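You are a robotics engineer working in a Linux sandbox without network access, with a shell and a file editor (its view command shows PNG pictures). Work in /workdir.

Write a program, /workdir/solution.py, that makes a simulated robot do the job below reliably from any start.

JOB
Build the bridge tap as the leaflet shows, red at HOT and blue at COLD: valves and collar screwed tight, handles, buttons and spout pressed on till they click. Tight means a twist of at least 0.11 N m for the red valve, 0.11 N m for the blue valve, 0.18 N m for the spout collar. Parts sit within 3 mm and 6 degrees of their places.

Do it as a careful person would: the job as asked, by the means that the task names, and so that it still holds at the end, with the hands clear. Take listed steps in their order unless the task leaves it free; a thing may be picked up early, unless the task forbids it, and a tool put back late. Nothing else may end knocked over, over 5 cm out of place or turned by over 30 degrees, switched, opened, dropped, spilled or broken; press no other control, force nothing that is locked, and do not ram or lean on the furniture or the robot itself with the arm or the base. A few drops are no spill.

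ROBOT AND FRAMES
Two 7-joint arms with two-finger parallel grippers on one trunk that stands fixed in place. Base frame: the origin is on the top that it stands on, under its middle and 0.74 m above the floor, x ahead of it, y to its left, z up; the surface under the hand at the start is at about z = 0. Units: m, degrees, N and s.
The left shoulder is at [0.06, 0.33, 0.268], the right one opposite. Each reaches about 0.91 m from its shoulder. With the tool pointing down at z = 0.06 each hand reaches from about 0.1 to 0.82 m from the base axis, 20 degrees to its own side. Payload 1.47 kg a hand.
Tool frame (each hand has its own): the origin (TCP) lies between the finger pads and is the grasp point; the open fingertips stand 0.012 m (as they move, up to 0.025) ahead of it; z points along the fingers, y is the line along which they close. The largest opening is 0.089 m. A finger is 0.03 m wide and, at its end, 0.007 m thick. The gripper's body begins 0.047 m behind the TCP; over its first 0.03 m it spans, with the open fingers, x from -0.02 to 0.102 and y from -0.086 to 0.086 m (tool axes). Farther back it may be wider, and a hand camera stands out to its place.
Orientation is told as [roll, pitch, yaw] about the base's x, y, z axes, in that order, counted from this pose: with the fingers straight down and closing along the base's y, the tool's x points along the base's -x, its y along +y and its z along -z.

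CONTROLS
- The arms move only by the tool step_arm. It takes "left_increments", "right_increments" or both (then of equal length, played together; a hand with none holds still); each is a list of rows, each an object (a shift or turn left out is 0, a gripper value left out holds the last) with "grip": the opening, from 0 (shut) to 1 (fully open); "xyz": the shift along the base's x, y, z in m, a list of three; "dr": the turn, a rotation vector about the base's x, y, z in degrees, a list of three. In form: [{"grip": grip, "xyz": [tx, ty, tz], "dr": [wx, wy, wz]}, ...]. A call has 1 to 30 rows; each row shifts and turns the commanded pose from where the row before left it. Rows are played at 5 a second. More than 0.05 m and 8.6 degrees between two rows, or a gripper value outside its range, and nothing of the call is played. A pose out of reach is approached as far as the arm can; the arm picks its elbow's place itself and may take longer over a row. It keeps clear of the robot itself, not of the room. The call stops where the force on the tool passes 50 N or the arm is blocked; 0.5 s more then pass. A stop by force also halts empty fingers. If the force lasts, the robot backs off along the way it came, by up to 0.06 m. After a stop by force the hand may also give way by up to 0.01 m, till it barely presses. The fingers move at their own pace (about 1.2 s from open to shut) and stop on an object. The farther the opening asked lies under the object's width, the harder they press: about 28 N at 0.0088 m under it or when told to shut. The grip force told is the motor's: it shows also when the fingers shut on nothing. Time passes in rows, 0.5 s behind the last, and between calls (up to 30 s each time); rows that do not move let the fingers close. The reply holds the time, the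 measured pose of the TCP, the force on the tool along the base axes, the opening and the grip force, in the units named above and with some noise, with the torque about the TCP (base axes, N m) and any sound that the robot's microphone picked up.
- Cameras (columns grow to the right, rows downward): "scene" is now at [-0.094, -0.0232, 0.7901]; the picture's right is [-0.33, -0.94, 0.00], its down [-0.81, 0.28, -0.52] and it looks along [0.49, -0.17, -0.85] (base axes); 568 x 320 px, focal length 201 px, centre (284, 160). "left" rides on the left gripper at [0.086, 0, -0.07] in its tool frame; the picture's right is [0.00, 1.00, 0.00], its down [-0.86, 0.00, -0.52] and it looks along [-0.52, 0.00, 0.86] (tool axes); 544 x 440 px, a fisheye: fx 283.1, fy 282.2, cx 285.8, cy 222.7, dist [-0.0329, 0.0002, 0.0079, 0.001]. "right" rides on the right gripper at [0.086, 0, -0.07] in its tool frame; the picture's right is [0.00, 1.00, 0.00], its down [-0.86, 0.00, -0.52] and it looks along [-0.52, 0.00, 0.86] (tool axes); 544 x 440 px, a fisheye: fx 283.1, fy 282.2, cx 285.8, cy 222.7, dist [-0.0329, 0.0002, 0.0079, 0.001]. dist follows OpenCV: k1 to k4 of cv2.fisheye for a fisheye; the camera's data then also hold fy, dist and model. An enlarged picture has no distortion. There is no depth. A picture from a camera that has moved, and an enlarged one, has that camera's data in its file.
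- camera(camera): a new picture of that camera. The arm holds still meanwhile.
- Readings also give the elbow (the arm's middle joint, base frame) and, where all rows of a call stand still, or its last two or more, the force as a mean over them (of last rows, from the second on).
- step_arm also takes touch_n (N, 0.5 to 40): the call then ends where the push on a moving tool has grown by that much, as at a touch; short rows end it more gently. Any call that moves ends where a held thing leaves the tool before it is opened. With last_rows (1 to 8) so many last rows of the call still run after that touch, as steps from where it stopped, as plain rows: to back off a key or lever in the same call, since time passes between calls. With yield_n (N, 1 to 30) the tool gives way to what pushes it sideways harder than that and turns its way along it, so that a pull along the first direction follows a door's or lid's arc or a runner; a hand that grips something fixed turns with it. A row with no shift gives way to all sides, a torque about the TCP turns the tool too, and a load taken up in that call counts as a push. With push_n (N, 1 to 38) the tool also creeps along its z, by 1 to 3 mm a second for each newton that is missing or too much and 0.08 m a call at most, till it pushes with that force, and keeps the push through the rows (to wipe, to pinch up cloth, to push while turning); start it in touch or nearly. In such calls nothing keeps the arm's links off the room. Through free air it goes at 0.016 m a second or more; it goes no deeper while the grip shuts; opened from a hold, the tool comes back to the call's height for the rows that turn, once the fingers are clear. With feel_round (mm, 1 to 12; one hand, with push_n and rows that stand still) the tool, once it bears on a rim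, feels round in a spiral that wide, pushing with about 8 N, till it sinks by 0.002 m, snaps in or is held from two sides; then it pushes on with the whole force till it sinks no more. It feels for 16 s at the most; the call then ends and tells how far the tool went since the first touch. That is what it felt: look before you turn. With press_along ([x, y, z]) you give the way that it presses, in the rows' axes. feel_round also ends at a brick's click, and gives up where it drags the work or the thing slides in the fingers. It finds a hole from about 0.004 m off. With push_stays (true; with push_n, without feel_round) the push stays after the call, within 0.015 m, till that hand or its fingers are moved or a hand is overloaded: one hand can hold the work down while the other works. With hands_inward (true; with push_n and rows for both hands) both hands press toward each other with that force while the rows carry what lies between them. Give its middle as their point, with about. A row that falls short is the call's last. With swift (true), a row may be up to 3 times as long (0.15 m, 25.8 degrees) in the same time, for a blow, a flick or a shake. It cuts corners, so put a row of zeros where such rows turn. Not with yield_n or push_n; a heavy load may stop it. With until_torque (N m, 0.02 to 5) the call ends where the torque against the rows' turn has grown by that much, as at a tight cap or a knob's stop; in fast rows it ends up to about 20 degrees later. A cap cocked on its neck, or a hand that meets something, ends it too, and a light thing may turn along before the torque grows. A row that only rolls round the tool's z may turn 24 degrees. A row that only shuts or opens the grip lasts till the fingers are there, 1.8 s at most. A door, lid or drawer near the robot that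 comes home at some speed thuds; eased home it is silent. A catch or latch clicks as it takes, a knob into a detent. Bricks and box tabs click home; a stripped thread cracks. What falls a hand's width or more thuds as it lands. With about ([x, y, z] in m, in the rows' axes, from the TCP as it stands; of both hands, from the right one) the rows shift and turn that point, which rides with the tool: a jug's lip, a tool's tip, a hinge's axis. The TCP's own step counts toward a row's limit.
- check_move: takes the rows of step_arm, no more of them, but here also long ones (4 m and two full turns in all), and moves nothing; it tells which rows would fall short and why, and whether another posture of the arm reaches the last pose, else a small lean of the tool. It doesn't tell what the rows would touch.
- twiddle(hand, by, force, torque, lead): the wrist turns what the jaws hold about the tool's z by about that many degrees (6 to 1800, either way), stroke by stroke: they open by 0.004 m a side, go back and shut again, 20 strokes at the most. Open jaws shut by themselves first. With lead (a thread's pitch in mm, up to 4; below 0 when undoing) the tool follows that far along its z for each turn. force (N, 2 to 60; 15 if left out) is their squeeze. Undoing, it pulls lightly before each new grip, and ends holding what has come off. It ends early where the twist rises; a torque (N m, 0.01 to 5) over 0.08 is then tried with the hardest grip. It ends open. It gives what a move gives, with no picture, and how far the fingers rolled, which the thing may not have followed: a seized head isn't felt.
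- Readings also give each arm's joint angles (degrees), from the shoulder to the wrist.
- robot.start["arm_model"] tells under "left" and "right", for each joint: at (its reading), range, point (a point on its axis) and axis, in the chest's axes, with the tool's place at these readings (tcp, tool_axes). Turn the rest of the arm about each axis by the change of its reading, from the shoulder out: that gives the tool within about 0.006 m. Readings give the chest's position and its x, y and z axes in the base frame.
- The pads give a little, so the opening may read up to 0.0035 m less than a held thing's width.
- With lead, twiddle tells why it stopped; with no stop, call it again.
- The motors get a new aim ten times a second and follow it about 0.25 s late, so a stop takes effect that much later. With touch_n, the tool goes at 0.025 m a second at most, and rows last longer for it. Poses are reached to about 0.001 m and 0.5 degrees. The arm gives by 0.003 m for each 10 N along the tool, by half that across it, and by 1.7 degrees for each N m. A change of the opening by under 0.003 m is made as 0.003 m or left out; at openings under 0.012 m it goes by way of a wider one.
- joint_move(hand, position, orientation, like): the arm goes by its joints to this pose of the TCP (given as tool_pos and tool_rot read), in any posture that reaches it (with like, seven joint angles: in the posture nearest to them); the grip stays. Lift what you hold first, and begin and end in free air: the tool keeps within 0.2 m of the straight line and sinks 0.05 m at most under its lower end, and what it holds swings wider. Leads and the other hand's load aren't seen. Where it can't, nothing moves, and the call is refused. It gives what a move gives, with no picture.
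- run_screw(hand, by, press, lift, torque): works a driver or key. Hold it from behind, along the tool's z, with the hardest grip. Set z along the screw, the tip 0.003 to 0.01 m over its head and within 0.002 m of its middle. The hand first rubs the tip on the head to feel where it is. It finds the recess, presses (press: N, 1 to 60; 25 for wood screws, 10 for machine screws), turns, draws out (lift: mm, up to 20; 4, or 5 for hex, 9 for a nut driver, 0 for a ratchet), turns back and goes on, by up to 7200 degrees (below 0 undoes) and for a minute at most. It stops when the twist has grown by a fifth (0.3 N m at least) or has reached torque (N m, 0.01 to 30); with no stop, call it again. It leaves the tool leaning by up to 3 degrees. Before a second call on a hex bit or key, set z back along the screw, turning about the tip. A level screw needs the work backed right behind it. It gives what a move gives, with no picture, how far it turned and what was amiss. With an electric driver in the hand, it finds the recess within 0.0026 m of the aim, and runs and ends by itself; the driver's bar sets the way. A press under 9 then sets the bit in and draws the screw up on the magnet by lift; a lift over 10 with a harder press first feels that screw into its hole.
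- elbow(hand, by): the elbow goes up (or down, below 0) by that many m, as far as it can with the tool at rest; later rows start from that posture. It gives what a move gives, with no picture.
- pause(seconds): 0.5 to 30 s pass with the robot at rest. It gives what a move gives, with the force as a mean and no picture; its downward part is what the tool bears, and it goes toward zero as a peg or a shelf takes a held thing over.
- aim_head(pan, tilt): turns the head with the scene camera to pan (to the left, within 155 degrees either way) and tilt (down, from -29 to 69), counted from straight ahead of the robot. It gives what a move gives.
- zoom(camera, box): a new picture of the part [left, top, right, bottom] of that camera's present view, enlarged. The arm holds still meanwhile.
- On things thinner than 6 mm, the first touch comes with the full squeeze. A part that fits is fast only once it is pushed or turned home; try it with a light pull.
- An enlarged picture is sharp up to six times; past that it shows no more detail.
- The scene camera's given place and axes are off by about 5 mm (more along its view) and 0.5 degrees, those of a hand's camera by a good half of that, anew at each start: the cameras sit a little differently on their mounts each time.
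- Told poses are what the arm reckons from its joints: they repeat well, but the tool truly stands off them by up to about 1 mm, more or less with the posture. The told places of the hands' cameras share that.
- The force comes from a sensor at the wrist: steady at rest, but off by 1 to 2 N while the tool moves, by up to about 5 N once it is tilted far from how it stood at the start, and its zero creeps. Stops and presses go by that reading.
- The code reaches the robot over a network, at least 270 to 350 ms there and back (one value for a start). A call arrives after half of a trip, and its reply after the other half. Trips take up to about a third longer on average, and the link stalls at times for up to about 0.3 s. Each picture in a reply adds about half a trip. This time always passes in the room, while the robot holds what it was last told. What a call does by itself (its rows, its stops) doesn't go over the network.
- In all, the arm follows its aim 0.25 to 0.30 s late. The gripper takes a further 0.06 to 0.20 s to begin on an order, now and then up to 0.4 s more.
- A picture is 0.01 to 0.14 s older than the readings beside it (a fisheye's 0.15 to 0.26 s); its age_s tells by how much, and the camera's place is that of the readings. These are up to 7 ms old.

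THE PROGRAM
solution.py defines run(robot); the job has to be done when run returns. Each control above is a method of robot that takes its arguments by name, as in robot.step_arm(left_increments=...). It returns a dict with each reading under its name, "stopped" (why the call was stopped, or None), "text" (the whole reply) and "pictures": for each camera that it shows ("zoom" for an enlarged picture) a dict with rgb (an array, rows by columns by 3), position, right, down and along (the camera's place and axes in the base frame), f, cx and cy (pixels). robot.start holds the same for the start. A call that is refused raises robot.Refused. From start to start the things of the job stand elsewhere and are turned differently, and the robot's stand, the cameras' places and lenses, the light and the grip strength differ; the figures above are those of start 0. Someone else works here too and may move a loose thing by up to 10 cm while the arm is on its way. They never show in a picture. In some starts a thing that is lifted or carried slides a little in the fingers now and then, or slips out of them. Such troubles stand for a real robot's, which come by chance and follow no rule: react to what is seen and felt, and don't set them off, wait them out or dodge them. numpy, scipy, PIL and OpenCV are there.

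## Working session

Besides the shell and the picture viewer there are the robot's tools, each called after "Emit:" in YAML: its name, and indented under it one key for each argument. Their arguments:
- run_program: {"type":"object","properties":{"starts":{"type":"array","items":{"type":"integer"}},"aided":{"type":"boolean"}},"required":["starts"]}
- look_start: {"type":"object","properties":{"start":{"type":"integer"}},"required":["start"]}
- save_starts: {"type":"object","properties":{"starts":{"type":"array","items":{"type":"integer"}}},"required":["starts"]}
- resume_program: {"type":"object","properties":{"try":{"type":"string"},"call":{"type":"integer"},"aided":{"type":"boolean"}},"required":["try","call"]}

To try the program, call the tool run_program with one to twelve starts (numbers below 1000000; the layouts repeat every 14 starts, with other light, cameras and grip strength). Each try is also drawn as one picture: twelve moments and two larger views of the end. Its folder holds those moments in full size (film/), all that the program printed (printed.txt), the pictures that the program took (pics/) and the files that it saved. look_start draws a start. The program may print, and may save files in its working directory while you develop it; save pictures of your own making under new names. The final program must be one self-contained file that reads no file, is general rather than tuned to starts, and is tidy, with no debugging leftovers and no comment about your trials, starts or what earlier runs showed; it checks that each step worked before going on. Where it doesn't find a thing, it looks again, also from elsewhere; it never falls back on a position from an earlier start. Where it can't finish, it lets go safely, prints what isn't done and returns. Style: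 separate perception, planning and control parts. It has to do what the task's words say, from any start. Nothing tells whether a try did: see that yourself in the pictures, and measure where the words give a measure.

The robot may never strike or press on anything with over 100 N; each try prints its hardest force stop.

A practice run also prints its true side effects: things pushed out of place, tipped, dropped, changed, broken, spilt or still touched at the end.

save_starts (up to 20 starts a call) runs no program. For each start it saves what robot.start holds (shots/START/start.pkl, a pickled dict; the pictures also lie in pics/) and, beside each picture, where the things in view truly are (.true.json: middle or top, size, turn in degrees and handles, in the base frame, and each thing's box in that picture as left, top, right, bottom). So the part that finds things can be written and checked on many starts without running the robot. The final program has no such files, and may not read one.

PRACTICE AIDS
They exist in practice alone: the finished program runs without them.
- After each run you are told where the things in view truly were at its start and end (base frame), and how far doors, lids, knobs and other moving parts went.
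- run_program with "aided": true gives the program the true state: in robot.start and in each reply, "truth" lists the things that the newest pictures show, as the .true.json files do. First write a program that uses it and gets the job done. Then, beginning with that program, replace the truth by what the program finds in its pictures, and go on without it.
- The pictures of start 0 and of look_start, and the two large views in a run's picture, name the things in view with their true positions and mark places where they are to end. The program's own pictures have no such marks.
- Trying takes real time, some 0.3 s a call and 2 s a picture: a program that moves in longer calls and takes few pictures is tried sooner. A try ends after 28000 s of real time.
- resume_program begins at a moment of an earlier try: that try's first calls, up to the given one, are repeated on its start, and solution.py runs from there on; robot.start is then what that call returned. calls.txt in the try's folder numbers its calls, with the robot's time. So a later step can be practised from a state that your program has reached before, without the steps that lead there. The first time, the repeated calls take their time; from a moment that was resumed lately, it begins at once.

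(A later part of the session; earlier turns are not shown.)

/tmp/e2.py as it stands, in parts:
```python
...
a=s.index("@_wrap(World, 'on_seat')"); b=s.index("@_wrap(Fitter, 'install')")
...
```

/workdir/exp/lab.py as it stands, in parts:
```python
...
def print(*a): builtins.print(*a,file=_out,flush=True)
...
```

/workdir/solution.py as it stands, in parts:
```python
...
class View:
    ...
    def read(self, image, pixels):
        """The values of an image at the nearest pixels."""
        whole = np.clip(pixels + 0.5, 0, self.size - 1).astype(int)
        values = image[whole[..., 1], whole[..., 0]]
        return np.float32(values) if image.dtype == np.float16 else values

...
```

```bash
cd /workdir && grep -n -i "twist\|torque\|tight" solution.py | cut -c1-160; echo; grep -i -h "twist\|tight" runs/044_start10[0-2]/out.txt | cut -c1-220 | head -20
```

```text
464:    it no lower, when it rests loosely and when it is home. A screwed part has a pitch and the twist
465:    that makes it tight.
475:    tight: float = 0.0
519:SEATS = (Seat(RED_VALVE, 1, 0.115, 0.108, 0.101, 0.095, pitch=0.002, tight=0.11),
520:         Seat(BLUE_VALVE, -1, 0.115, 0.108, 0.101, 0.095, pitch=0.002, tight=0.11),
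528:         Seat(COLLAR, 0, 0.139, 0.1245, 0.1245, 0.12, pitch=0.0015, tight=0.18),
1172:    slides, twists = range(-7, 8), np.arange(-2, 3) / shape.radius
1173:    steps = np.array(list(itertools.product(slides, slides, [0], [0], [0], twists)))
1481:        twists = np.radians(np.arange(-6, 7, 6 if period < 360 else 2) if period else [0])
1484:        steps = np.array(list(itertools.product([0], [0], slides, sways, sways, twists)))
1617:        twist = np.arctan2(T[:, :3, 1] @ goal[:3, 0], T[:, :3, 0] @ goal[:3, 0])
1618:        Q[:, 6] = np.degrees(twist) * self.roll
1790:        tightest = np.minimum.outer(rooms, rooms)
1791:        lengths[tightest < min(wish, *rooms[:2])] = np.inf
1792:        need = np.minimum(wish, tightest - 0.002)
1924:def tightness(space, tools, standoff):
1993:        costs[index] += tightness(space, thing.place @ grasps[index], thing.kind.standoff)
2753:        self.handled, self.tight, self.screwed, self.vain_presses, self.resets = False, False, 0.0, 0, 0
2762:        return self.tight or self.seat.clicks and self.crew.link.clicks > self.clicks
2999:        """Screws the part tight, stroke by stroke."""
3013:        while not self.tight:
3016:            if not self.tight:
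3022:        """Grips the part and turns it through a stroke or till it is tight: briskly at first, by feel near the end."""
3027:            raise Trouble(f"the {seat.name} does not get tight")
3031:        twist, easy = 0.0, 4
3032:        while went < stroke - 2.5 and not self.tight:
3035:                went, easy = went + hand.turn(free, seat.pitch, 20, until_torque=0.1), 0
3037:                step = 5 if twist < 0.05 else 3 if twist < seat.tight else 1.2
3039:                twist = hand.reading("moment")[2] - zero
3040:                easy = easy + 1 if twist < 0.05 else 0
3041:            self.screwed, self.tight = before + went, twist > 2.4 * seat.tight

 285.4  tight after 1082 M [-0.06  0.03  0.37] F [ 2.6 -0.9  0. ] 0.0239 left
 575.5  tight after 1084 M [-0.02 -0.04  0.3 ] F [ 2.5 -2.3  1. ] 0.0243 right
1460.3  tight after 1099 M [-0.05  0.1   0.42] F [ 2.9 -1.4  0.3] 0.0405 left
 331.5  tight after 1081 M [-0.08  0.03  0.38] F [1.3 3.7 0. ] 0.0241 right
 540.4  tight after 1081 M [ 0.14 -0.04  0.36] F [4.4 3.2 0.1] 0.0241 right
1241.5  tight after 1110 M [-0.03  0.13  0.58] F [2.5 2.6 0.4] 0.0403 right
 319.7  tight after 1082 M [0.04 0.02 0.38] F [0.9 2.5 0.7] 0.0241 left
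 491.6  tight after 1082 M [ 0.02 -0.02  0.45] F [ 2.6 -1.1 -0.3] 0.0241 left
1237.7  tight after 1088 M [ 0.17 -0.17  0.66] F [2.7 2.9 0.9] 0.0403 left
```

```bash
cd /workdir && sed -n 2440,3073p solution.py
```

```text
        hand, postures, costs = min(plans, key=lambda plan: plan[2].min())
        if not np.isfinite(costs).any():
            raise NoWay("neither hand can get to the work")
        self.send(hand, postures[costs.argmin()], gap)
        return hand, chains[costs.argmin()]

    def go_looking(self, hands, eyes, cells, interest):
        """Takes one of the hands to where it sees most of interest; gives it and the cells in sight, or Nones."""
        screens, options = Obstacles(blocks_of(self.world.fixed) + MAST.blocks), []
        for hand in hands:
            space = self.space(hand, LOOKING_GAP)
            gain, posture, seen = best_lookout(space, hand.joints, screens, eyes, cells, interest)
            options.append((gain * (0.9 if self.parked(hand) else 1), hand, posture, seen))
        for gain, hand, posture, seen in sorted(options, key=lambda option: -option[0]):
            with contextlib.suppress(NoWay):
                if gain > 0:
                    self.send(hand, posture, LOOKING_GAP)
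                    if hand not in self.calibrated and hand.calibrate():
                        self.calibrated.add(hand)
                    return hand, seen
        return None, None

    def look_wide(self, hands, height):
        """A view of the part of the table that has been seen least, or None."""
        world, on = self.world, self.world.table.inside(self.cells) > 0.02
        hand, seen = self.go_looking(hands, world.table.cells(0.14) + UP * height, self.cells[on], self.interest[on])
        self.interest[on] *= self.rng.uniform(0.1, 1, on.sum()) if hand is None else 1 - 0.9 * seen
        self.interest = np.minimum(self.interest / self.interest[on].max(), 1)
        view = hand and hand.look_about()
        if view and world.learn_ground(view):
            world.learn_table(view)
            return view
        return None

    def look_near(self, hands, point, radius, offsets):
        """A view of what is within a radius of a point on the table, from one of these offsets; or None."""
        foot = point * (1, 1, 0)
        cells = np.array([foot] + [foot + share * radius * level(way) for share in (0.15, 0.33, 0.65)
                                   for way in range(0, 360, 60)])
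        hand, seen = self.go_looking(hands, point + offsets, cells, np.repeat((4.0, 1.5, 0.7, 0.3), (1, 6, 6, 6)))
        return hand.look(point, radius) if hand and seen[0] else None

    def inspect(self, point):
        """The loose things that are seen around a point from near by."""
        ring = np.array([level(way) for way in self.rng.uniform(0, 60) + np.arange(0, 360, 60)])
        for height, reach in ((0.29, 0.06), (0.4, 0.15)):
            view = self.look_near(self.hands, point, 0.14, reach * ring + UP * height)
            if view:
                return self.world.update(view)
        return []

    def look_round(self, point, radius):
        """Views of what is within a radius of a point on the table, from up to three sides."""
        views = []
        for side in self.rng.uniform(0, 120) + np.array([0, 120, 240]):
            offsets = np.array([(height + radius) * (UP + 0.55 * level(side + off))
                                for height in (0.15, 0.24) for off in (0, -35, 35)])
            views.append(self.look_near(self.hands, point, radius, offsets))
        return [view for view in views if view]

    def read_labels(self):
        """Looks at the four corners of the tap's base, where its labels may be."""
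        world, turn = self.world, self.rng.uniform(0, 60)
        corners = apply(world.tap.place, [LABEL * (x, y, 1) for x in (-1, 1) for y in (-1, 1)])
        eyes = np.array([corners.mean(0) + UP * 0.42 + 0.05 * level(turn + 60 * k) for k in range(6)])
        hand, _ = self.go_looking(self.hands, eyes, corners, np.ones(4))
        view = hand and hand.look(corners.mean(0), 0.2)
        if view and world.learn_ground(view):
            world.read_labels([view])

    def survey(self):
        """Finds the tap, the leaflet and as many of the other things as can be found."""
        world, views = self.world, []
        for count in range(8):
            view = self.look_wide([self.hands[count]] if count < 2 else self.hands, 0.5)
            if view:
                views = views[-2:] + [view]
            if world.tap is None and count >= 1:
                world.find_fixtures(views)
            while world.tap and views:
                world.update(views.pop(0))
            if world.tap and not world.hot:
                self.read_labels()
            if world.hot and (count >= 3 or not world.missing()):
                break
        if not world.hot:
            raise Trouble("the tap with its labels was not found")
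        if not world.known(SPOUT):
            with contextlib.suppress(Trouble):
                self.locate(SPOUT, looks=3)

    def wonder_about(self, point):
        """Makes the next search go to the surroundings of a point first."""
        self.hints = [point * (1, 1, 0)]
        self.interest = 0.05 + np.exp(-(np.linalg.norm(self.cells - point * (1, 1, 0), axis=1) / 0.2) ** 2)

    def verify(self, thing):
        """A thing as it is seen from near by, and from several sides if it may have fallen; or None."""
        found = [new for new in self.inspect(thing.middle) if new.kind is thing.kind]
        best = max(found, key=lambda new: new.trust - 4 * apart(new.middle, thing.middle), default=None)
        if not self.world.upset(thing):
            return best
        best = best or thing
        return self.world.reconsider(self.look_round(best.middle, thing.kind.shape.radius + 0.035), best)

    def locate(self, kind, choice=0, looks=14):
        """A loose thing of a kind, freshly seen from near by."""
        world, checked = self.world, []
        for count in range(looks):
            known = world.known(kind)
            hints = self.hints + [thing.middle for thing in world.loose if thing.kind is kind.bed or thing.trust < 1]
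            hints = [hint for hint in hints if all(apart(hint, point) > 0.05 for point in checked)]
            if known:
                thing = known[choice % len(known) if known[-1].trust > 1 else 0]
                found = self.verify(thing)
                if found:
                    self.hints = []
                    return found
                self.wonder_about(thing.middle)
                thing.trust -= 1
                if thing.trust < -0.5:
                    world.forget(thing)
            elif hints and count % 3 != 1:
                checked.append(hints[0])
                self.inspect(hints[0])
            else:
                view = self.look_wide(self.hands, 0.5 if count < 5 else 0.36)
                if count >= 4:
                    world.fallen.add(kind)
                if view:
                    world.update(view)
        raise Trouble(f"the {kind.name} was not found")


# ======================================================================
# THE JOB
# ======================================================================

ATTEMPTS = 9
PLAY, LEAST_PLAY = 0.012, 0.007
CLEAR = 0.035
# Where a part is aimed, one try after another: mm off its seat along the line of sight and across it.
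AIMS = ((0, 0), (0, 0), (-1.4, 0), (1.4, 0), (0, 1.2), (0, -1.2))


def matched(kind, T, model):
    """The pose model, turned about its axis as near to T as the look of a thing of this kind allows."""
    off = heading((model[:3, :3].T @ T[:3, :3])[:, 0])
    return model @ turned(UP, off - wrap(off, kind.period) if kind.period > 60 else off)


class Porter:
    """Picks parts up, carries them and puts them down on the table."""

    def __init__(self, crew):
        self.crew, self.world, self.hands = crew, crew.world, crew.hands
        self.feet = np.vstack([np.zeros(3), self.world.feet])

    def obstacles(self, girth, without=None):
        """What stands on the table, with the robot's feet as posts of some radius."""
        things = [thing for thing in self.world.things if thing is not without]
        return Obstacles(blocks_of(things) + [(pose(foot), (0, 0, 0.3), girth) for foot in self.feet])

    def spots(self, avoid):
        return free_spots(self.world.table, self.obstacles(0.13), self.world.tap.place[:3, 3], self.feet, avoid)

    def transfers(self, thing, holds, goal_sets, rise, fine):
        """The ways in which the hands can take a thing to the first set of goals that is within their reach."""
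        for goals in goal_sets:
            found = []
            for hand, hold in itertools.product(self.hands, holds):
                gap = hold.width + (LEAST_PLAY if fine else PLAY)
                spaces = self.crew.space(hand, gap), self.crew.space(hand, gap, None, finger_cover(hold.least), thing)
                found.append((hand, plan_transfer(*spaces, hand.joints, thing, hold, goals, rise, fine)))
            if any(transfer.hold for _, transfer in found):
                return found
        return []

    def found_again(self, hand, thing):
        """A thing as the hand above it sees it, or None."""
        view = hand.look(thing.middle, max(0.07, thing.kind.shape.radius))
        if self.world.upset(thing):
            seen = self.world.reconsider([view], thing)
        else:
            found = [seen for seen in self.world.update(view) if seen.kind is thing.kind]
            seen = min(found, key=lambda seen: apart(seen.middle, thing.middle), default=None)
        if seen is None or apart(seen.middle, thing.middle) > (0.05 if seen.trust > 1 else 0.012):
            self.crew.wonder_about(thing.middle)
            return None
        return seen

    def as_planned(self, hand, seen, thing, transfer):
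        """Whether a thing that is seen anew can still be taken as was planned."""
        if np.linalg.norm(seen.middle - thing.middle) > 0.012 or angle(seen.place[:3, 2], thing.place[:3, 2]) > 15:
            return False
        seen.place = matched(seen.kind, thing.place, seen.place)
        return self.crew.space(hand, transfer.gap).hand_clearance((seen.place @ transfer.grasp)[None])[0] > -0.0012

    def pick(self, hand, thing, transfer):
        """Takes a thing up."""
        tool, hold = thing.place @ transfer.grasp, transfer.hold
        hand.glide(backed(tool, thing.kind.standoff))
        hand.creep(tool)
        hand.grip(0)
        if not hold.fits(hand.gap):
            hand.grip(transfer.gap)
            self.world.fallen.add(thing.kind)
            raise Trouble(f"the {thing.kind.name} did not come between the fingers as it should")
        self.world.forget(thing)
        place = inverse(hand.tool) @ thing.place
        place[1, 3] = inverse(transfer.grasp)[1, 3]
        hand.load = Thing(thing.kind, place)
        way = thing.place[:3, 2] if thing.place[2, 2] > 0.8 else UP
        hand.glide(shifted(hand.target, way * HOVER), 0.012)
        self.look_at_load(hand)

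    def look_at_load(self, hand, view=None):
        """Finds how a part sits in the fingers now; true if it was made out."""
        held = hand.held
        view = view or hand.look(apply(held.place, UP * 0.02) if held.kind is SPOUT else held.middle, 0.045)
        tool = view.screens[0][1]
        thing, share = in_fingers(view, Thing(held.kind, tool @ hand.load.place), tool)
        if share > 0.5:
            hand.load = Thing(held.kind, inverse(tool) @ thing.place)
        return share > 0.5

    def carry(self, hand, goals, rise, gap, graces=(0, 0.002, 0.004)):
        """Takes a held part to above one of the goals, or to above one that is higher by a grace; gives it."""
        space = self.crew.space(hand, gap, load=finger_cover(hand.gap))
        for grace in graces:
            lifted = pose(UP * grace) @ goals
            goal, posture, _ = plan_placing(space, hand.joints, hand.load.kind, inverse(hand.load.place), lifted, rise)
            if goal is not None:
                self.crew.send(hand, posture)
                return goal
        raise NoWay(f"the {hand.load.kind.name} cannot be set down as it is held")

    def put_down(self, hand, goals, gap, graces=(0, 0.002, 0.004)):
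        goal = self.carry(hand, goals, HOVER, gap, graces)
        known = self.look_at_load(hand)
        tool = goal @ inverse(hand.load.place)
        hand.glide(raised(tool, 0.02), 0.02 if known else 0.005, touch_n=3)
        hand.glide(raised(tool, -0.006 - apply(goal, hand.load.kind.shape.cloud)[:, 2].min()), 0.003, touch_n=2.5)
        thing = hand.let_go(gap)
        self.world.loose.append(Thing(thing.kind, thing.place, 1.0))
        if thing.place[2, 2] < 0.95 or not known:
            self.world.fallen.add(thing.kind)

    def drag(self, thing):
        """Draws a thing that cannot be gripped clear of its neighbours, with the shut fingertips on its top."""
        top, shifts = plan_drag(thing, self.obstacles(0.07, thing), self.world.table)
        for shift in shifts:
            tools = [touching(top + off * shift + UP * 0.001, axes)
                     for off in (0, 0.12) for axes in leant(np.eye(4), [0], range(0, 360, 30))]
            with contextlib.suppress(NoWay):
                hand, chain = self.crew.visit([[raised(T, HOVER), T, shifted(T, shift)] for T in tools], 0, thing)
                seen = self.found_again(hand, thing)
                if seen and apart(seen.middle, thing.middle) < 0.012:
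                    tool = shifted(chain[1], seen.middle - thing.middle)
                    hand.glide(raised(tool, 0.012))
                    hand.glide(raised(tool, -0.006), 0.002, touch_n=4)
                    hand.glide(shifted(hand.target, shift), 0.003, push_n=5)
                    hand.glide(raised(hand.target, HOVER), 0.01)
                    seen.place = shifted(seen.place, shift)
                    self.world.fallen.add(thing.kind)
                return
        raise NoWay(f"the {thing.kind.name} cannot be reached")

    def recover(self):
        """Gets the hands free and clear of things, and sets down what they still hold."""
        for hand in self.hands:
            for _ in range(3):
                with contextlib.suppress(Trouble):
                    self.free(hand)
                    break

    def free(self, hand):
        load, hand.load = hand.load, None
        hand.play([{}] * 5)
        if load and hand.empty:
            self.world.fallen.add(load.kind)
            self.crew.wonder_about(hand.tool[:3, 3])
        elif load:
            hand.load = load
        elif hand.reading("grasp_force") > 5 and not hand.empty:
            hand.grip(hand.gap + LEAST_PLAY)
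        for _ in range(1 if hand.load else 3):
            if self.crew.space(hand, 0).hand_clearance(hand.tool[None])[0] < 0.015:
                hand.glide(raised(hand.tool, HOVER) if hand.load else backed(hand.tool, 0.04), 0.005, touch_n=15)
        if hand.load:
            self.unload(hand)

    def unload(self, hand):
        """Puts a held part down: in a pose that it can keep, or else as it hangs when the tool points down."""
< truncated lines 295-339 >
...               last = trouble
                print(f"Setback with the {self.seat.name}: {trouble}.")
                self.porter.recover()
        raise last

    # ---- Fetching ----

    def bring(self, attempt):
        """Fetches the part and sets it on its seat; if it cannot go there at once, it is first moved elsewhere."""
        porter, seen = self.porter, None
        for _ in range(8):
            thing, seen = seen or self.crew.locate(self.kind, attempt), None
            self.world.unsure = []
            hand, transfer, direct = self.choose(thing)
            if hand is None:
                porter.drag(thing)
                continue
            self.setbacks[hand, direct] += 0.7
            self.crew.send(hand, transfer.posture, transfer.gap)
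            seen = porter.found_again(hand, thing)
            if seen and porter.as_planned(hand, seen, thing, transfer):
                porter.pick(hand, seen, transfer)
                self.handled = True
                if direct:
                    return self.insert(hand, transfer)
                porter.put_down(hand, transfer.goals, transfer.gap)
                self.setbacks.update({(either, False): 2 for either in porter.hands})
                seen = None
        raise Trouble(f"the {self.kind.name} could not be picked up")

    def to_seat(self, thing, fine):
        """The ways to take a thing to the seat."""
        seat = self.seat
        goals = alike(self.kind, self.world.seat_pose(seat, seat.carried - OVERSHOOT))
        return self.porter.transfers(thing, self.kind.holds[:1], [goals], seat.mouth + CLEAR - seat.carried, fine)

    def to_table(self, thing, fine):
        """The ways to take a thing to a free spot; the spout is laid so that it can go on from there, if it can be."""
        kind, spots = self.kind, self.porter.spots(thing.middle)
        goal_sets = list(put_downs(kind, spots, 0.007 if fine and kind.falls else 0.0005))
        if kind is SPOUT:
            handy = (T for T in goal_sets[0] if T[2, 1] * thing.place[2, 1] > -0.5
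                     and any(transfer.cost < 6 for _, transfer in self.to_seat(Thing(kind, T), False)))
            goal_sets.insert(0, np.array(list(itertools.islice(handy, 12))))
        return self.porter.transfers(thing, kind.holds, goal_sets, HOVER, fine)

    def to_open(self, thing):
        """The ways to pinch a small thing as it lies, and to take it to a free spot."""
        goals = poses_at(self.kind.shape, self.porter.spots(thing.middle), [thing.place[:3, :3]], 0.005)
        return self.porter.transfers(thing, [] if self.kind.bed else [pinch_on(thing)], [goals], HOVER, True)

    def choose(self, thing, directs=(True, False)):
        """The hand and the transfer for a thing, and whether it goes to its seat or to a free spot; or Nones."""
        best, least, detour = (None, None, None), np.inf, 5 if self.kind is SPOUT else 2.2
        for fine, direct in itertools.product((False, True), directs):
            extra = {hand: 1.5 * fine + detour * (not direct) + self.setbacks[hand, direct] for hand in self.crew.hands}
            if least < min(extra.values()) + 1.3:
                continue
            for hand, transfer in (self.to_seat if direct else self.to_table)(thing, fine):
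                cost = transfer.cost + extra[hand] + 10 * bool(transfer.hold and transfer.goals[0, 2, 2] < -0.9)
                if cost < least:
                    best, least = (hand, transfer, direct), cost
        if best[0] is None and False in directs:
            options = [(hand, transfer, False) for hand, transfer in self.to_open(thing) if transfer.hold]
            return min(options, key=lambda option: option[1].cost + self.setbacks[option[0], False], default=best)
        return best

    # ---- Setting in ----

    def aim(self, hand, offset):
        """Lines the held part up just above its seat, or an offset from there; gives how much higher the seat seems."""
        seat, world = self.seat, self.world
        for _ in range(4):
            mouth = world.seat_pose(seat, seat.mouth)[:3, 3]
            view = hand.look((hand.held.place[:3, 3] + mouth) / 2 + UP * 0.006, 0.055)
            if not self.porter.look_at_load(hand, view) and not self.porter.look_at_load(hand):
                raise Trouble(f"the {self.kind.name} was not made out in the fingers")
            rise, share = world.align(view, seat, [hand.held.screen])
            if share <= 0.4:
                rise, share = world.align(hand.look(mouth, 0.11), seat, [hand.held.screen])
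            if share <= 0.4:
                raise Trouble("the tap was not made out")
            goal = matched(self.kind, hand.held.place, world.seat_pose(seat, seat.mouth + rise + 0.012))
            goal = shifted(goal, spin(UP, heading(mouth - view.eye)) @ np.r_[offset, 0] * MM)
            step = difference(goal, hand.held.place)
            hand.glide(goal @ inverse(hand.load.place), 0.01)
            if np.linalg.norm(step[:3]) < 0.003 and np.linalg.norm(step[3:]) < np.radians(3):
                break
        return rise

    def set_in(self, hand, hold, rise):
        """Lowers the held part, and presses it home if it clicks and is held firmly; true if it went in.

        A part that is not held firmly must not bear on anything on the way, as it would tip in the fingers and jam.
        """
        seat, zero = self.seat, hand.force
        if not hand.lower(hand.held.place[2, 3] - rise - seat.carried, 0.0045 if hold.firm and seat.clicks else 0.002):
            return False
        if hold.firm:
            return not seat.clicks or hand.press(zero)
        return (hand.force - zero)[2] < 5 or hand.held.place[2, 3] - rise < seat.carried + 0.0005

    def insert(self, hand, transfer):
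        """Takes the held part to its seat and leaves it there.

        A part that is not held firmly also counts as in if its seat guides it to one place from different starts.
        """
        seat, tries = self.seat, []
        self.porter.carry(hand, transfer.goals, seat.mouth + CLEAR - seat.carried, transfer.gap)
        hand.creep(raised(hand.target, -0.012))
        for offset in AIMS:
            rise = self.aim(hand, offset)
            start = hand.target[:3, 3]
            if self.set_in(hand, transfer.hold, rise):
                break
            end = hand.tool[:3, 3]
            if any(apart(start, a) > 0.001 and np.linalg.norm(end - b) < 0.0006 for a, b in tries):
                break
            tries += [] if transfer.hold.firm else [(start, end)]
            hand.relieve()
            hand.glide(raised(hand.target, start[2] - hand.target[2, 3]), 0.005)
        else:
            raise Trouble(f"the {seat.name} did not go in")
        if seat.carried > seat.rest + 0.002:
            hand.glide(raised(hand.target, seat.rest - seat.carried), 0.002, touch_n=2.5)
        self.world.unsure = [hand.held]
        hand.let_go(transfer.gap)
        self.check(hand)

    # ---- Checking ----

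    def see(self, hand):
        """The part on the seat as a hand sees it from where it is, or None.

        If it sits right, it counts as mounted from then on.
        """
        world, seat, kind = self.world, self.seat, self.kind
        height = seat.home if self.fast else max(seat.home, seat.rest - self.screwed / 360 * seat.pitch)
        meant = Thing(kind, world.seat_pose(seat, height))
        world.mounted.pop(seat, None)
        view = hand.look(meant.middle, 0.11) if kind is SPOUT else hand.look(apply(meant.place, UP * 0.015), 0.06)
        rise, _ = world.align(view, seat, [meant.screen])
        thing = world.on_seat(view, seat, rise) or (meant if self.fast else None)
        world.unsure, leeway = [thing or meant], 0.009 if kind is SPOUT else 0.003
        if thing and seat.home - leeway < thing.place[2, 3] < height + leeway and angle(thing.place[:3, 2], UP) < 6:
            self.accept(pose(meant.place[:3, 3], axes_from(UP, thing.place[:3, 0])))
        return thing

    def accept(self, place):
        """Counts the part as mounted at a pose, unless it is the spout and does not point as on the leaflet."""
        swivel = wrap(heading(place[:3, 0]) - heading(self.world.seat_pose(self.seat, 0)[:3, 0]))
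        if self.kind is not SPOUT or abs(swivel) < 5.5:
            self.world.mounted[self.seat], self.world.unsure = Thing(self.kind, place), []

    def check(self, hand):
        """Makes sure that the part sits right."""
        thing = self.see(hand)
        if not self.mounted:
            raise Trouble(f"the {self.seat.name} " + ("does not sit right" if thing else "is not on its seat"))

    def hover(self, place, point, gap):
        """Takes a hand to above a point of a thing, upright if it can; gives it and the pose that touches the point."""
        first = self.crew.rng.uniform(0, 60)
        for leans in ([0], [-25, 25], [-45, 45]):
            turns = np.arange(0, 360, 90) if any(leans) else first + np.arange(0, 360, 60)
            tools = [touching(apply(place, point), axes) for axes in leant(place, leans, turns)]
            with contextlib.suppress(NoWay):
                hand, chain = self.crew.visit([[raised(T, HOVER), raised(T, 0.003)] for T in tools], gap)
                return hand, raised(chain[0], -HOVER)
        raise NoWay(f"neither hand can get above the {self.seat.name}")

    def review(self):
        """After trouble: looks at the seat anew, and lifts a part that is askew there and sets it in again."""
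        place = self.world.seat_pose(self.seat, self.seat.mouth)
        thing = self.see(self.hover(place, UP * (self.kind.height + 0.005), 0.05)[0])
        if thing is None:
            self.handled, self.screwed = False, 0.0
            self.world.fallen.add(self.kind)
            if self.kind is SPOUT:
                self.world.unsure = []
            return
        if not self.mounted and (self.fast or self.screwed > 180):
            self.accept(thing.place)
        if not self.mounted or self.vain_presses >= 2:
            self.reset(thing)

    def reset(self, thing):
        """Lifts a part that is askew on its seat and sets it in again.

        If the fingers cannot right it, or if that was tried in vain, it is put on the table to be fetched anew.
        """
        directs = (True, False) if self.kind.holds[0].firm and self.resets % 2 == 0 else (False,)
        thing.trust, self.vain_presses, self.resets, self.world.unsure = 1.0, 0, self.resets + 1, []
        self.world.mounted.pop(self.seat, None)
        self.world.loose.append(thing)
        self.world.fallen.add(self.kind)
        try:
            hand, transfer, direct = self.choose(thing, directs)
            if hand is None:
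                raise NoWay(f"the {self.seat.name} is askew and cannot be gripped")
            self.crew.send(hand, transfer.posture, transfer.gap)
            self.porter.pick(hand, thing, transfer)
        except Trouble:
            self.world.forget(thing)
            self.world.unsure = [thing]
            raise
        self.clicks = self.crew.link.clicks
        if direct:
            self.insert(hand, transfer)
        else:
            self.porter.put_down(hand, transfer.goals, transfer.gap)

    # ---- Making fast ----

    def grips(self):
        """The tool poses from which the part on its seat can be turned."""
        height, step = (0.0225, 60) if self.kind.period else (0.01, 20)
        return np.array([from_above(self.mounted.place @ turned(UP, turn), height, self.kind.holds[0].least)
                         for turn in range(0, 360, step)])

    def screw(self):
        """Screws the part tight, stroke by stroke."""
        crew, gap = self.crew, self.kind.holds[0].width + 0.009
        plans = [(hand, *plan_strokes(crew.space(hand, gap), hand.joints, self.grips(), self.kind.standoff))
                 for hand in crew.hands]
        hand, _, posture, stroke = min(plans, key=lambda plan: plan[1])
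        if posture is None:
            raise NoWay(f"the {self.seat.name} cannot be reached for turning")
        crew.send(hand, posture, gap)
        self.check(hand)
        grip = max(self.grips(), key=lambda T: T[:3, 0] @ hand.tool[:3, 0])
        if not self.kind.period:
            grip = pose(grip[:3, 3], axes_from(-UP, hand.tool[:3, 0]))
        hand.glide(raised(grip, 0.035))
        hand.creep(grip)
        while not self.tight:
            went = self.stroke(hand, stroke)
            hand.grip(gap)
            if not self.tight:
                hand.turn(-went, 0, 24)
        hand.glide(raised(hand.target, self.kind.standoff), 0.01)
        self.check(hand)

    def stroke(self, hand, stroke):
        """Grips the part and turns it through a stroke or till it is tight: briskly at first, by feel near the end."""
        seat, zero, went, before = self.seat, hand.reading("moment")[2], 0.0, self.screwed
        thread = (seat.rest - seat.home) / seat.pitch * 360
        if before > thread + 400:
            self.screwed = 0.0
            raise Trouble(f"the {seat.name} does not get tight")
        hand.grip(0)
        if not self.kind.holds[0].fits(hand.gap):
            raise Trouble(f"the {seat.name} was not gripped as it should be")
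        twist, easy = 0.0, 4
        while went < stroke - 2.5 and not self.tight:
            free = min(stroke, thread - 60 - before) - went
            if free > 15 and easy >= 4:
                went, easy = went + hand.turn(free, seat.pitch, 20, until_torque=0.1), 0
            else:
                step = 5 if twist < 0.05 else 3 if twist < seat.tight else 1.2
                went += hand.turn(min(stroke - went, step), seat.pitch, 20)
                twist = hand.reading("moment")[2] - zero
                easy = easy + 1 if twist < 0.05 else 0
            self.screwed, self.tight = before + went, twist > 2.4 * seat.tight
        return went

    def press(self):
        """Presses the part home with the shut fingertips."""
        summit = np.array([SUMMIT[0] if self.kind is SPOUT else 0, 0, self.kind.height])
        hand, tool = self.hover(self.mounted.place, summit, 0)
        self.check(hand)
        tool, zero = touching(apply(self.mounted.place, summit), tool[:3, :3]), hand.force
        hand.glide(raised(tool, 0.015))
        hand.glide(raised(tool, -0.008), 0.003, touch_n=4)
        hand.press(zero)
        hand.glide(raised(tool, HOVER))
        self.check(hand)
        if not self.fast:
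            self.vain_presses += 1
            raise Trouble(f"the {self.seat.name} did not click")


def run(robot):
    todo, crew = list(SEATS), None
    try:
        crew = Crew(robot)
        crew.survey()
        while todo:
            Step(Porter(crew), todo[0]).do()
            todo.pop(0)
        print("The tap is built.")
    except Trouble as trouble:
        print(f"Stopped because {trouble}. Not done: {', '.join(seat.name for seat in todo)}.")
    for hand in crew.hands if crew else ():
        with contextlib.suppress(Trouble):
            crew.park(hand)
```

```bash
cd /workdir && cat > /tmp/chk.py <<'E'
import ast,re,collections,glob
src=open('solution.py').read()
tree=ast.parse(src)
names=[]
for n in ast.walk(tree):
    if isinstance(n,(ast.FunctionDef,ast.ClassDef)): names.append(n.name)
for n in tree.body:
    if isinstance(n,ast.Assign):
        for t in n.targets:
            names+= [x.id for x in ast.walk(t) if isinstance(x,ast.Name)]
    if isinstance(n,(ast.Import,ast.ImportFrom)):
        names+=[(a.asname or a.name) for a in n.names]
for k in sorted(set(names)):
    if len(re.findall(r'\b'+re.escape(k)+r'\b',src))<2 and not k.startswith('__'): print('unused',k)
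print([l.strip() for l in src.splitlines() if re.search(r'\b(start \d|trial|earlier run|layout|seed|TODO|XXX)\b',l,re.I)])
print([l.strip() for l in src.splitlines() if 'print(' in l])
print([l.strip() for l in src.splitlines() if l.strip().startswith('#') and '===' not in l])
import numpy as np
v=[];c=[]
for f in glob.glob('runs/04[34]_start*/out.txt'):
    for l in open(f):
        m=re.search(r'tight after (\d+) M \[\s*(\S+)\s+(\S+)\s+(\S+)\s*\] F \[.*\] (\S+)',l)
        if m: (v if float(m.group(5))<0.035 else c).append(float(m.group(4)))
print(len(v),min(v),max(v),len(c),min(c),max(c))
E
python /tmp/chk.py
```

```text
['todo, crew = list(SEATS), None', 'while todo:', 'Step(Porter(crew), todo[0]).do()', 'todo.pop(0)', 'print(f"Stopped because {trouble}. Not done: {\', \'.join(seat.name for seat in todo)}.")']
['print(f"Setback with the {self.seat.name}: {trouble}.")', 'print("The tap is built.")', 'print(f"Stopped because {trouble}. Not done: {\', \'.join(seat.name for seat in todo)}.")']
['# GEOMETRY', '# The steps of the leaflet, in its order.', '# PERCEPTION', "# Each colour as a stretch between two pairs of colour ratios, counted from the table's, and its width.", '# PLANNING', '# Postures with the arm in an upright plane and the tool pointing down, high over the table.', '# The last one is tucked in so far that the arm can swing past the mast.', '# Capsules that cover the right arm in its all-zero posture: link, both ends and radius,', '# in mm from the shoulder. The left arm is its mirror image.', "# Roughly how far the arm's end moves for each degree of each joint.", '# The robot refuses to bring its own links nearer to each other than about this.', '# So many poses are tested at a time, which bounds the memory that it takes.', '# CONTROL', '# THE JOB', '# Where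 a part is aimed, one try after another: mm off its seat along the line of sight and across it.', '# ---- Fetching ----', '# ---- Setting in ----', '# ---- Checking ----', '# ---- Making fast ----']
40 0.26 0.75 20 0.42 0.66
```

Emit:
run_program:
  starts: [119,120,121,122,123,124,125,126,127,128]

```text
start 119: the program ran to its end; ended at 1394 s after 778 calls; force stops 0; side effects: none; picture: runs/046_start119/film.png
truly, at the start (base frame, m): valve shroud middle [0.128, -0.615, 0.016], turned 63.0 degrees; valve shroud middle [0.086, -0.458, 0.016], turned 165.0 degrees; nylon bush middle [0.38, -0.43, 0.013], turned -54.0 degrees; red valve middle [0.128, -0.072, 0.012], turned -173.0 degrees; cross handle middle [0.171, 0.145, 0.011], turned 37.0 degrees; red index button middle [0.275, -0.01, 0.008], turned 16.0 degrees; blue valve middle [0.146, -0.001, 0.012], turned -18.0 degrees; cross handle middle [0.278, 0.1, 0.011], turned -9.0 degrees; blue index button middle [0.313, -0.022, 0.008], turned 179.0 degrees; spout collar middle [0.292, -0.445, 0.013], turned -168.0 degrees; swan neck spout middle [0.371, -0.635, 0.092], turned -3.0 degrees; leaflet middle [0.487, -0.167, 0.133], turned -84.0 degrees; valve block middle [0.2, 0.0, 0.01], turned -90.0 degrees; spout block middle [0.372, -0.613, 0.02], turned -3.0 degrees
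truly, at the end (base frame, m): valve shroud middle [0.23, -0.34, 0.131], turned 162.0 degrees; valve shroud middle [0.23, -0.16, 0.131], turned -15.0 degrees; nylon bush middle [0.23, -0.25, 0.127], turned 127.0 degrees; red valve middle [0.23, -0.16, 0.128], turned 7.0 degrees; cross handle middle [0.23, -0.16, 0.161], turned 0.0 degrees; red index button middle [0.23, -0.16, 0.175], turned -2.0 degrees; blue valve middle [0.23, -0.34, 0.128], turned -121.0 degrees; cross handle middle [0.23, -0.34, 0.161], turned 90.0 degrees; blue index button middle [0.23, -0.34, 0.175], turned 99.0 degrees; spout collar middle [0.23, -0.25, 0.133], turned -142.0 degrees; swan neck spout middle [0.181, -0.25, 0.199], turned -90.0 degrees; leaflet middle [0.487, -0.167, 0.133], turned -84.0 degrees
The tap is built.

start 120: the program ran to its end; ended at 1473 s after 856 calls; force stops 0; side effects: none; picture: runs/046_start120/film.png
truly, at the start (base frame, m): valve shroud middle [0.469, -0.286, 0.016], turned 77.0 degrees; valve shroud middle [0.563, -0.299, 0.016], turned -111.0 degrees; nylon bush middle [0.367, -0.61, 0.013], turned 139.0 degrees; red valve middle [0.186, -0.214, 0.012], turned 123.0 degrees; cross handle middle [0.013, -0.197, 0.011], turned -112.0 degrees; red index button middle [0.308, -0.02, 0.008], turned 40.0 degrees; blue valve middle [0.087, -0.152, 0.041], turned -36.0 degrees; cross handle middle [0.137, 0.053, 0.011], turned 90.0 degrees; blue index button middle [0.116, -0.069, 0.008], turned 69.0 degrees; spout collar middle [0.444, -0.483, 0.013], turned -122.0 degrees; swan neck spout middle [0.732, -0.44, 0.092], turned 83.0 degrees; leaflet middle [0.549, -0.021, 0.133], turned -59.0 degrees
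truly, at the end (base frame, m): valve shroud middle [0.275, -0.233, 0.131], turned 22.0 degrees; valve shroud middle [0.402, -0.36, 0.131], turned -128.0 degrees; nylon bush middle [0.339, -0.297, 0.127], turned -157.0 degrees; red valve middle [0.276, -0.233, 0.128], turned -51.0 degrees; cross handle middle [0.403, -0.361, 0.161], turned -135.0 degrees; red index button middle [0.276, -0.233, 0.175], turned 27.0 degrees; blue valve middle [0.403, -0.361, 0.128], turned -24.0 degrees; cross handle middle [0.276, -0.233, 0.161], turned 45.0 degrees; blue index button middle [0.403, -0.361, 0.175], turned -31.0 degrees; spout collar middle [0.339, -0.297, 0.133], turned -88.0 degrees; swan neck spout middle [0.305, -0.332, 0.199], turned -44.0 degrees
Setback with the cross handle at HOT: the cross handle slipped out of the fingers.
The tap is built.

start 121: the program ran to its end; ended at 1482 s after 839 calls; force stops 0; side effects: none; picture: runs/046_start121/film.png
truly, at the start (base frame, m): valve shroud middle [0.421, -0.497, 0.016], turned 8.0 degrees; valve shroud middle [0.09, -0.718, 0.016], turned 24.0 degrees; nylon bush middle [0.117, -0.629, 0.013], turned 83.0 degrees; red valve middle [0.161, -0.067, 0.014], turned -154.0 degrees; cross handle middle [0.221, 0.141, 0.011], turned -136.0 degrees; red index button middle [0.32, -0.152, 0.008], turned -61.0 degrees; blue valve middle [0.218, 0.003, 0.012], turned 15.0 degrees; cross handle middle [0.371, 0.08, 0.011], turned 64.0 degrees; blue index button middle [0.313, -0.004, 0.008], turned -74.0 degrees; spout collar middle [0.183, -0.48, 0.013], turned 55.0 degrees; swan neck spout middle [0.359, -0.621, 0.092], turned -34.0 degrees; leaflet middle [0.57, -0.217, 0.133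], turned -109.0 degrees; valve block middle [0.18, -0.017, 0.01], turned -66.0 degrees
truly, at the end (base frame, m): valve shroud middle [0.23, -0.159, 0.131], turned -12.0 degrees; valve shroud middle [0.229, -0.34, 0.131], turned -116.0 degrees; red valve middle [0.23, -0.16, 0.128], turned -140.0 degrees; cross handle middle [0.23, -0.16, 0.161], turned 90.0 degrees; red index button middle [0.23, -0.16, 0.175], turned -76.0 degrees; blue valve middle [0.23, -0.34, 0.128], turned -62.0 degrees; cross handle middle [0.23, -0.34, 0.161], turned 180.0 degrees; blue index button middle [0.23, -0.34, 0.175], turned 106.0 degrees; spout collar middle [0.23, -0.25, 0.132], turned 102.0 degrees; swan neck spout middle [0.181, -0.251, 0.199], turned -89.0 degrees; leaflet middle [0.57, -0.217, 0.133], turned -109.0 degrees
Setback with the blue valve at COLD: the blue valve did not come between the fingers as it should.
The tap is built.

start 122: the program ran to its end; ended at 1123 s after 667 calls; force stops 0; side effects: none; picture: runs/046_start122/film.png
truly, at the start (base frame, m): valve shroud middle [0.161, -0.06, 0.016], turned 126.0 degrees; valve shroud middle [0.346, -0.181, 0.016], turned -164.0 degrees; nylon bush middle [0.155, -0.212, 0.013], turned -19.0 degrees; red valve middle [0.141, 0.142, 0.012], turned -26.0 degrees; cross handle middle [0.29, 0.395, 0.011], turned 110.0 degrees; red index button middle [0.141, 0.004, 0.008], turned 96.0 degrees; blue valve middle [0.275, 0.291, 0.012], turned 28.0 degrees; cross handle middle [0.407, 0.347, 0.011], turned 66.0 degrees; blue index button middle [0.354, 0.252, 0.008], turned -123.0 degrees; spout collar middle [0.199, -0.324, 0.013], turned -38.0 degrees; swan neck spout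 middle [0.356, -0.465, 0.092], turned 14.0 degrees; leaflet middle [0.556, -0.026, 0.133], turned -101.0 degrees; valve block middle [0.259, 0.223, 0.01], turned -67.0 degrees
truly, at the end (base frame, m): valve shroud middle [0.23, 0.041, 0.131], turned 146.0 degrees; valve shroud middle [0.231, -0.14, 0.131], turned 175.0 degrees; nylon bush middle [0.23, -0.05, 0.127], turned -38.0 degrees; red valve middle [0.23, 0.04, 0.128], turned -148.0 degrees; cross handle middle [0.23, 0.04, 0.161], turned 0.0 degrees; red index button middle [0.23, 0.04, 0.175], turned 117.0 degrees; blue valve middle [0.23, -0.14, 0.128], turned -41.0 degrees; cross handle middle [0.23, -0.14, 0.161], turned 0.0 degrees; blue index button middle [0.23, -0.14, 0.175], turned 177.0 degrees; spout collar middle [0.23, -0.05, 0.132], turned -93.0 degrees; swan neck spout middle [0.181, -0.051, 0.199], turned -89.0 degrees
The tap is built.

start 123: the program ran to its end; ended at 1598 s after 886 calls; force stops 0; side effects: none; picture: runs/046_start123/film.png
truly, at the start (base frame, m): valve shroud middle [0.308, -0.295, 0.016], turned -93.0 degrees; valve shroud middle [0.089, -0.664, 0.016], turned 180.0 degrees; nylon bush middle [0.181, -0.491, 0.013], turned 1.0 degrees; red valve middle [0.105, -0.072, 0.012], turned -35.0 degrees; cross handle middle [0.172, 0.173, 0.011], turned 58.0 degrees; red index button middle [0.305, -0.091, 0.008], turned 160.0 degrees; blue valve middle [0.118, -0.014, 0.012], turned -149.0 degrees; cross handle middle [0.376, 0.07, 0.011], turned -27.0 degrees; blue index button middle [0.241, -0.096, 0.008], turned 171.0 degrees; spout collar middle [0.297, -0.407, 0.013], turned 65.0 degrees; swan neck spout middle [0.259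, -0.687, 0.092], turned 6.0 degrees; leaflet middle [0.466, -0.224, 0.133], turned -84.0 degrees; valve block middle [0.2, 0.0, 0.01], turned -90.0 degrees; spout block middle [0.256, -0.665, 0.02], turned 6.0 degrees
truly, at the end (base frame, m): valve shroud middle [0.23, -0.341, 0.131], turned -115.0 degrees; valve shroud middle [0.23, -0.161, 0.131], turned -36.0 degrees; nylon bush middle [0.23, -0.25, 0.127], turned 99.0 degrees; red valve middle [0.23, -0.16, 0.128], turned -37.0 degrees; cross handle middle [0.23, -0.16, 0.161], turned 0.0 degrees; red index button middle [0.23, -0.16, 0.175], turned -160.0 degrees; blue valve middle [0.23, -0.34, 0.128], turned 76.0 degrees; cross handle middle [0.23, -0.34, 0.161], turned 90.0 degrees; blue index button middle [0.23, -0.34, 0.175], turned 111.0 degrees; spout collar middle [0.23, -0.25, 0.133], turned 88.0 degrees; swan neck spout middle [0.181, -0.249, 0.199], turned -91.0 degrees; leaflet middle [0.466, -0.224, 0.133], turned -84.0 degrees
Setback with the blue valve at COLD: the blue valve slipped out of the fingers.
Setback with the blue valve at COLD: the blue valve slipped out of the fingers.
The tap is built.

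start 124: the program ran to its end; ended at 1719 s after 973 calls; force stops 0; side effects: none; picture: runs/046_start124/film.png
truly, at the start (base frame, m): valve shroud middle [0.116, -0.194, 0.016], turned 114.0 degrees; valve shroud middle [0.069, -0.529, 0.016], turned -103.0 degrees; nylon bush middle [0.122, -0.593, 0.013], turned -84.0 degrees; red valve middle [0.237, -0.079, 0.012], turned -110.0 degrees; cross handle middle [0.153, 0.192, 0.011], turned -176.0 degrees; red index button middle [0.313, -0.226, 0.008], turned -17.0 degrees; blue valve middle [0.144, 0.047, 0.012], turned 167.0 degrees; cross handle middle [0.356, 0.119, 0.011], turned -104.0 degrees; blue index button middle [0.279, 0.005, 0.008], turned -103.0 degrees; spout collar middle [0.377, -0.463, 0.013], turned -82.0 degrees; swan neck spout middle [0.388, -0.631, 0.092], turned 23.0 degrees; leaflet middle [0.559, -0.264, 0.133], turned -91.0 degrees; spout block middle [0.38, -0.611, 0.02], turned 23.0 degrees; valve block middle [0.2, 0.0, 0.01], turned -90.0 degrees
truly, at the end (base frame, m): valve shroud middle [0.23, -0.341, 0.131], turned 54.0 degrees; valve shroud middle [0.23, -0.161, 0.131], turned 35.0 degrees; red valve middle [0.23, -0.16, 0.128], turned -48.0 degrees; cross handle middle [0.23, -0.16, 0.161], turned -91.0 degrees; red index button middle [0.23, -0.16, 0.175], turned -27.0 degrees; blue valve middle [0.23, -0.34, 0.128], turned 120.0 degrees; cross handle middle [0.23, -0.34, 0.161], turned 90.0 degrees; blue index button middle [0.23, -0.34, 0.175], turned 77.0 degrees; spout collar middle [0.23, -0.25, 0.133], turned -98.0 degrees; swan neck spout middle [0.181, -0.251, 0.199], turned -89.0 degrees; leaflet middle [0.559, -0.264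, 0.133], turned -91.0 degrees
Setback with the blue valve at COLD: the blue valve slipped out of the fingers.
Setback with the cross handle at COLD: the cross handle slipped out of the fingers.
The tap is built.

start 125: the program ran to its end; ended at 1367 s after 768 calls; force stops 0; side effects: none; picture: runs/046_start125/film.png
truly, at the start (base frame, m): valve shroud middle [0.323, -0.323, 0.016], turned -83.0 degrees; valve shroud middle [0.384, -0.358, 0.016], turned -6.0 degrees; nylon bush middle [0.065, -0.527, 0.013], turned -58.0 degrees; red valve middle [0.115, -0.012, 0.012], turned 59.0 degrees; cross handle middle [0.265, 0.201, 0.011], turned 29.0 degrees; red index button middle [0.331, -0.141, 0.008], turned 74.0 degrees; blue valve middle [0.128, 0.059, 0.012], turned 26.0 degrees; cross handle middle [0.343, 0.025, 0.011], turned -178.0 degrees; blue index button middle [0.381, -0.056, 0.008], turned 143.0 degrees; spout collar middle [0.322, -0.399, 0.013], turned -106.0 degrees; swan neck spout middle [0.326, -0.609, 0.092], turned 14.0 degrees; spout block middle [0.32, -0.587, 0.02], turned 14.0 degrees; leaflet middle [0.581, -0.257, 0.133], turned -91.0 degrees; valve block middle [0.184, 0.01, 0.01], turned -85.0 degrees
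truly, at the end (base frame, m): valve shroud middle [0.23, -0.339, 0.131], turned 177.0 degrees; valve shroud middle [0.231, -0.16, 0.131], turned -26.0 degrees; red valve middle [0.23, -0.16, 0.128], turned -39.0 degrees; cross handle middle [0.23, -0.16, 0.161], turned 0.0 degrees; red index button middle [0.23, -0.16, 0.175], turned 52.0 degrees; blue valve middle [0.23, -0.34, 0.128], turned -60.0 degrees; cross handle middle [0.23, -0.34, 0.161], turned 0.0 degrees; blue index button middle [0.23, -0.34, 0.175], turned -175.0 degrees; spout collar middle [0.23, -0.25, 0.132], turned -144.0 degrees; swan neck spout middle [0.181, -0.25, 0.199], turned -90.0 degrees; leaflet middle [0.581, -0.257, 0.133], turned -91.0 degrees
The tap is built.

start 126: the program ran to its end; ended at 1283 s after 752 calls; force stops 0; side effects: none; picture: runs/046_start126/film.png
truly, at the start (base frame, m): valve shroud middle [0.413, -0.673, 0.016], turned -138.0 degrees; valve shroud middle [0.315, -0.503, 0.016], turned 49.0 degrees; nylon bush middle [0.271, -0.341, 0.013], turned -16.0 degrees; red valve middle [0.173, -0.208, 0.012], turned -105.0 degrees; cross handle middle [0.067, -0.176, 0.011], turned -37.0 degrees; red index button middle [0.294, -0.117, 0.008], turned -53.0 degrees; blue valve middle [0.138, -0.073, 0.012], turned -141.0 degrees; cross handle middle [0.125, 0.043, 0.011], turned -45.0 degrees; blue index button middle [0.303, -0.062, 0.008], turned 56.0 degrees; spout collar middle [0.413, -0.165, 0.013], turned -97.0 degrees; swan neck spout middle [0.719, -0.425, 0.092], turned 45.0 degrees; leaflet middle [0.534, -0.062, 0.133], turned -47.0 degrees
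truly, at the end (base frame, m): valve shroud middle [0.276, -0.233, 0.131], turned -114.0 degrees; valve shroud middle [0.402, -0.36, 0.131], turned 70.0 degrees; nylon bush middle [0.339, -0.297, 0.127], turned 170.0 degrees; red valve middle [0.276, -0.233, 0.128], turned 13.0 degrees; cross handle middle [0.276, -0.233, 0.161], turned 46.0 degrees; red index button middle [0.276, -0.233, 0.175], turned -48.0 degrees; blue valve middle [0.403, -0.361, 0.128], turned 159.0 degrees; cross handle middle [0.403, -0.361, 0.161], turned -135.0 degrees; blue index button middle [0.403, -0.361, 0.175], turned -1.0 degrees; spout collar middle [0.339, -0.297, 0.133], turned -108.0 degrees; swan neck spout middle [0.305, -0.333, 0.199], turned -44.0 degrees
The tap is built.

start 127: the program ran to its end; ended at 1200 s after 690 calls; force stops 0; side effects: none; picture: runs/046_start127/film.png
truly, at the start (base frame, m): valve shroud middle [0.108, -0.185, 0.016], turned 39.0 degrees; valve shroud middle [0.371, -0.097, 0.016], turned 42.0 degrees; nylon bush middle [0.535, -0.325, 0.013], turned 41.0 degrees; red valve middle [0.113, 0.092, 0.012], turned -107.0 degrees; cross handle middle [0.226, 0.371, 0.011], turned -83.0 degrees; red index button middle [0.299, 0.042, 0.008], turned -1.0 degrees; blue valve middle [0.115, 0.192, 0.012], turned -179.0 degrees; cross handle middle [0.379, 0.111, 0.011], turned 74.0 degrees; blue index button middle [0.291, 0.095, 0.008], turned -177.0 degrees; spout collar middle [0.305, -0.199, 0.013], turned 147.0 degrees; swan neck spout middle [0.219, -0.471, 0.092], turned -35.0 degrees; leaflet middle [0.573, 0.011, 0.133], turned -81.0 degrees
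truly, at the end (base frame, m): valve shroud middle [0.23, -0.139, 0.131], turned 59.0 degrees; valve shroud middle [0.231, 0.04, 0.131], turned 21.0 degrees; nylon bush middle [0.23, -0.05, 0.127], turned 100.0 degrees; cross handle middle [0.23, -0.14, 0.161], turned 1.0 degrees; red index button middle [0.23, 0.04, 0.175], turned -21.0 degrees; cross handle middle [0.23, 0.04, 0.161], turned 87.0 degrees; blue index button middle [0.23, -0.14, 0.175], turned -158.0 degrees; spout collar middle [0.23, -0.05, 0.133], turned 132.0 degrees; swan neck spout middle [0.181, -0.052, 0.199], turned -88.0 degrees; spout block middle [0.231, -0.453, 0.02], turned -35.0 degrees
The tap is built.

start 128: the program ran to its end; ended at 1811 s after 1011 calls; force stops 0; side effects: none; picture: runs/046_start128/film.png
truly, at the start (base frame, m): valve shroud middle [0.189, -0.573, 0.016], turned 59.0 degrees; valve shroud middle [0.388, -0.446, 0.016], turned 158.0 degrees; nylon bush middle [0.188, -0.452, 0.013], turned 63.0 degrees; red valve middle [0.12, 0.01, 0.012], turned -49.0 degrees; cross handle middle [0.203, 0.194, 0.011], turned 30.0 degrees; red index button middle [0.396, -0.056, 0.008], turned 78.0 degrees; blue valve middle [0.18, 0.077, 0.012], turned 78.0 degrees; cross handle middle [0.382, 0.032, 0.011], turned 180.0 degrees; blue index button middle [0.28, -0.018, 0.008], turned -91.0 degrees; spout collar middle [0.307, -0.354, 0.013], turned -40.0 degrees; swan neck spout middle [0.32, -0.667, 0.092], turned 29.0 degrees; leaflet middle [0.57, -0.151, 0.133], turned -92.0 degrees; valve block middle [0.202, 0.006, 0.01], turned -100.0 degrees; spout block middle [0.309, -0.648, 0.02], turned 29.0 degrees
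truly, at the end (base frame, m): valve shroud middle [0.189, -0.573, 0.016], turned 59.0 degrees; valve shroud middle [0.388, -0.446, 0.016], turned 158.0 degrees; nylon bush middle [0.188, -0.452, 0.013], turned 63.0 degrees; red valve middle [0.23, -0.16, 0.128], turned -125.0 degrees; cross handle middle [0.203, 0.194, 0.011], turned 30.0 degrees; red index button middle [0.396, -0.056, 0.008], turned 78.0 degrees; blue valve middle [0.474, -0.202, 0.03], turned 141.0 degrees; cross handle middle [0.382, 0.032, 0.011], turned 180.0 degrees; blue index button middle [0.28, -0.018, 0.008], turned -91.0 degrees; spout collar middle [0.307, -0.354, 0.013], turned -40.0 degrees; swan neck spout middle [0.32, -0.667, 0.092], turned 29.0 degrees
Setback with the blue valve at COLD: the blue valve slipped out of the fingers.
Setback with the blue valve at COLD: the blue valve was not found.
Setback with the blue valve at COLD: the blue valve was not found.
Setback with the blue valve at COLD: the blue valve was not found.
Setback with the blue valve at COLD: the blue valve was not found.
Setback with the blue valve at COLD: the blue valve was not found.
Setback with the blue valve at COLD: the blue valve was not found.
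Setback with the blue valve at COLD: the blue valve was not found.
Setback with the blue valve at COLD: the blue valve was not found.
Stopped because the blue valve was not found. Not done: blue valve at COLD, valve shroud at HOT, valve shroud at COLD, cross handle at HOT, cross handle at COLD, red index button at HOT, blue index button at COLD, nylon bush, spout collar, swan neck spout.
```

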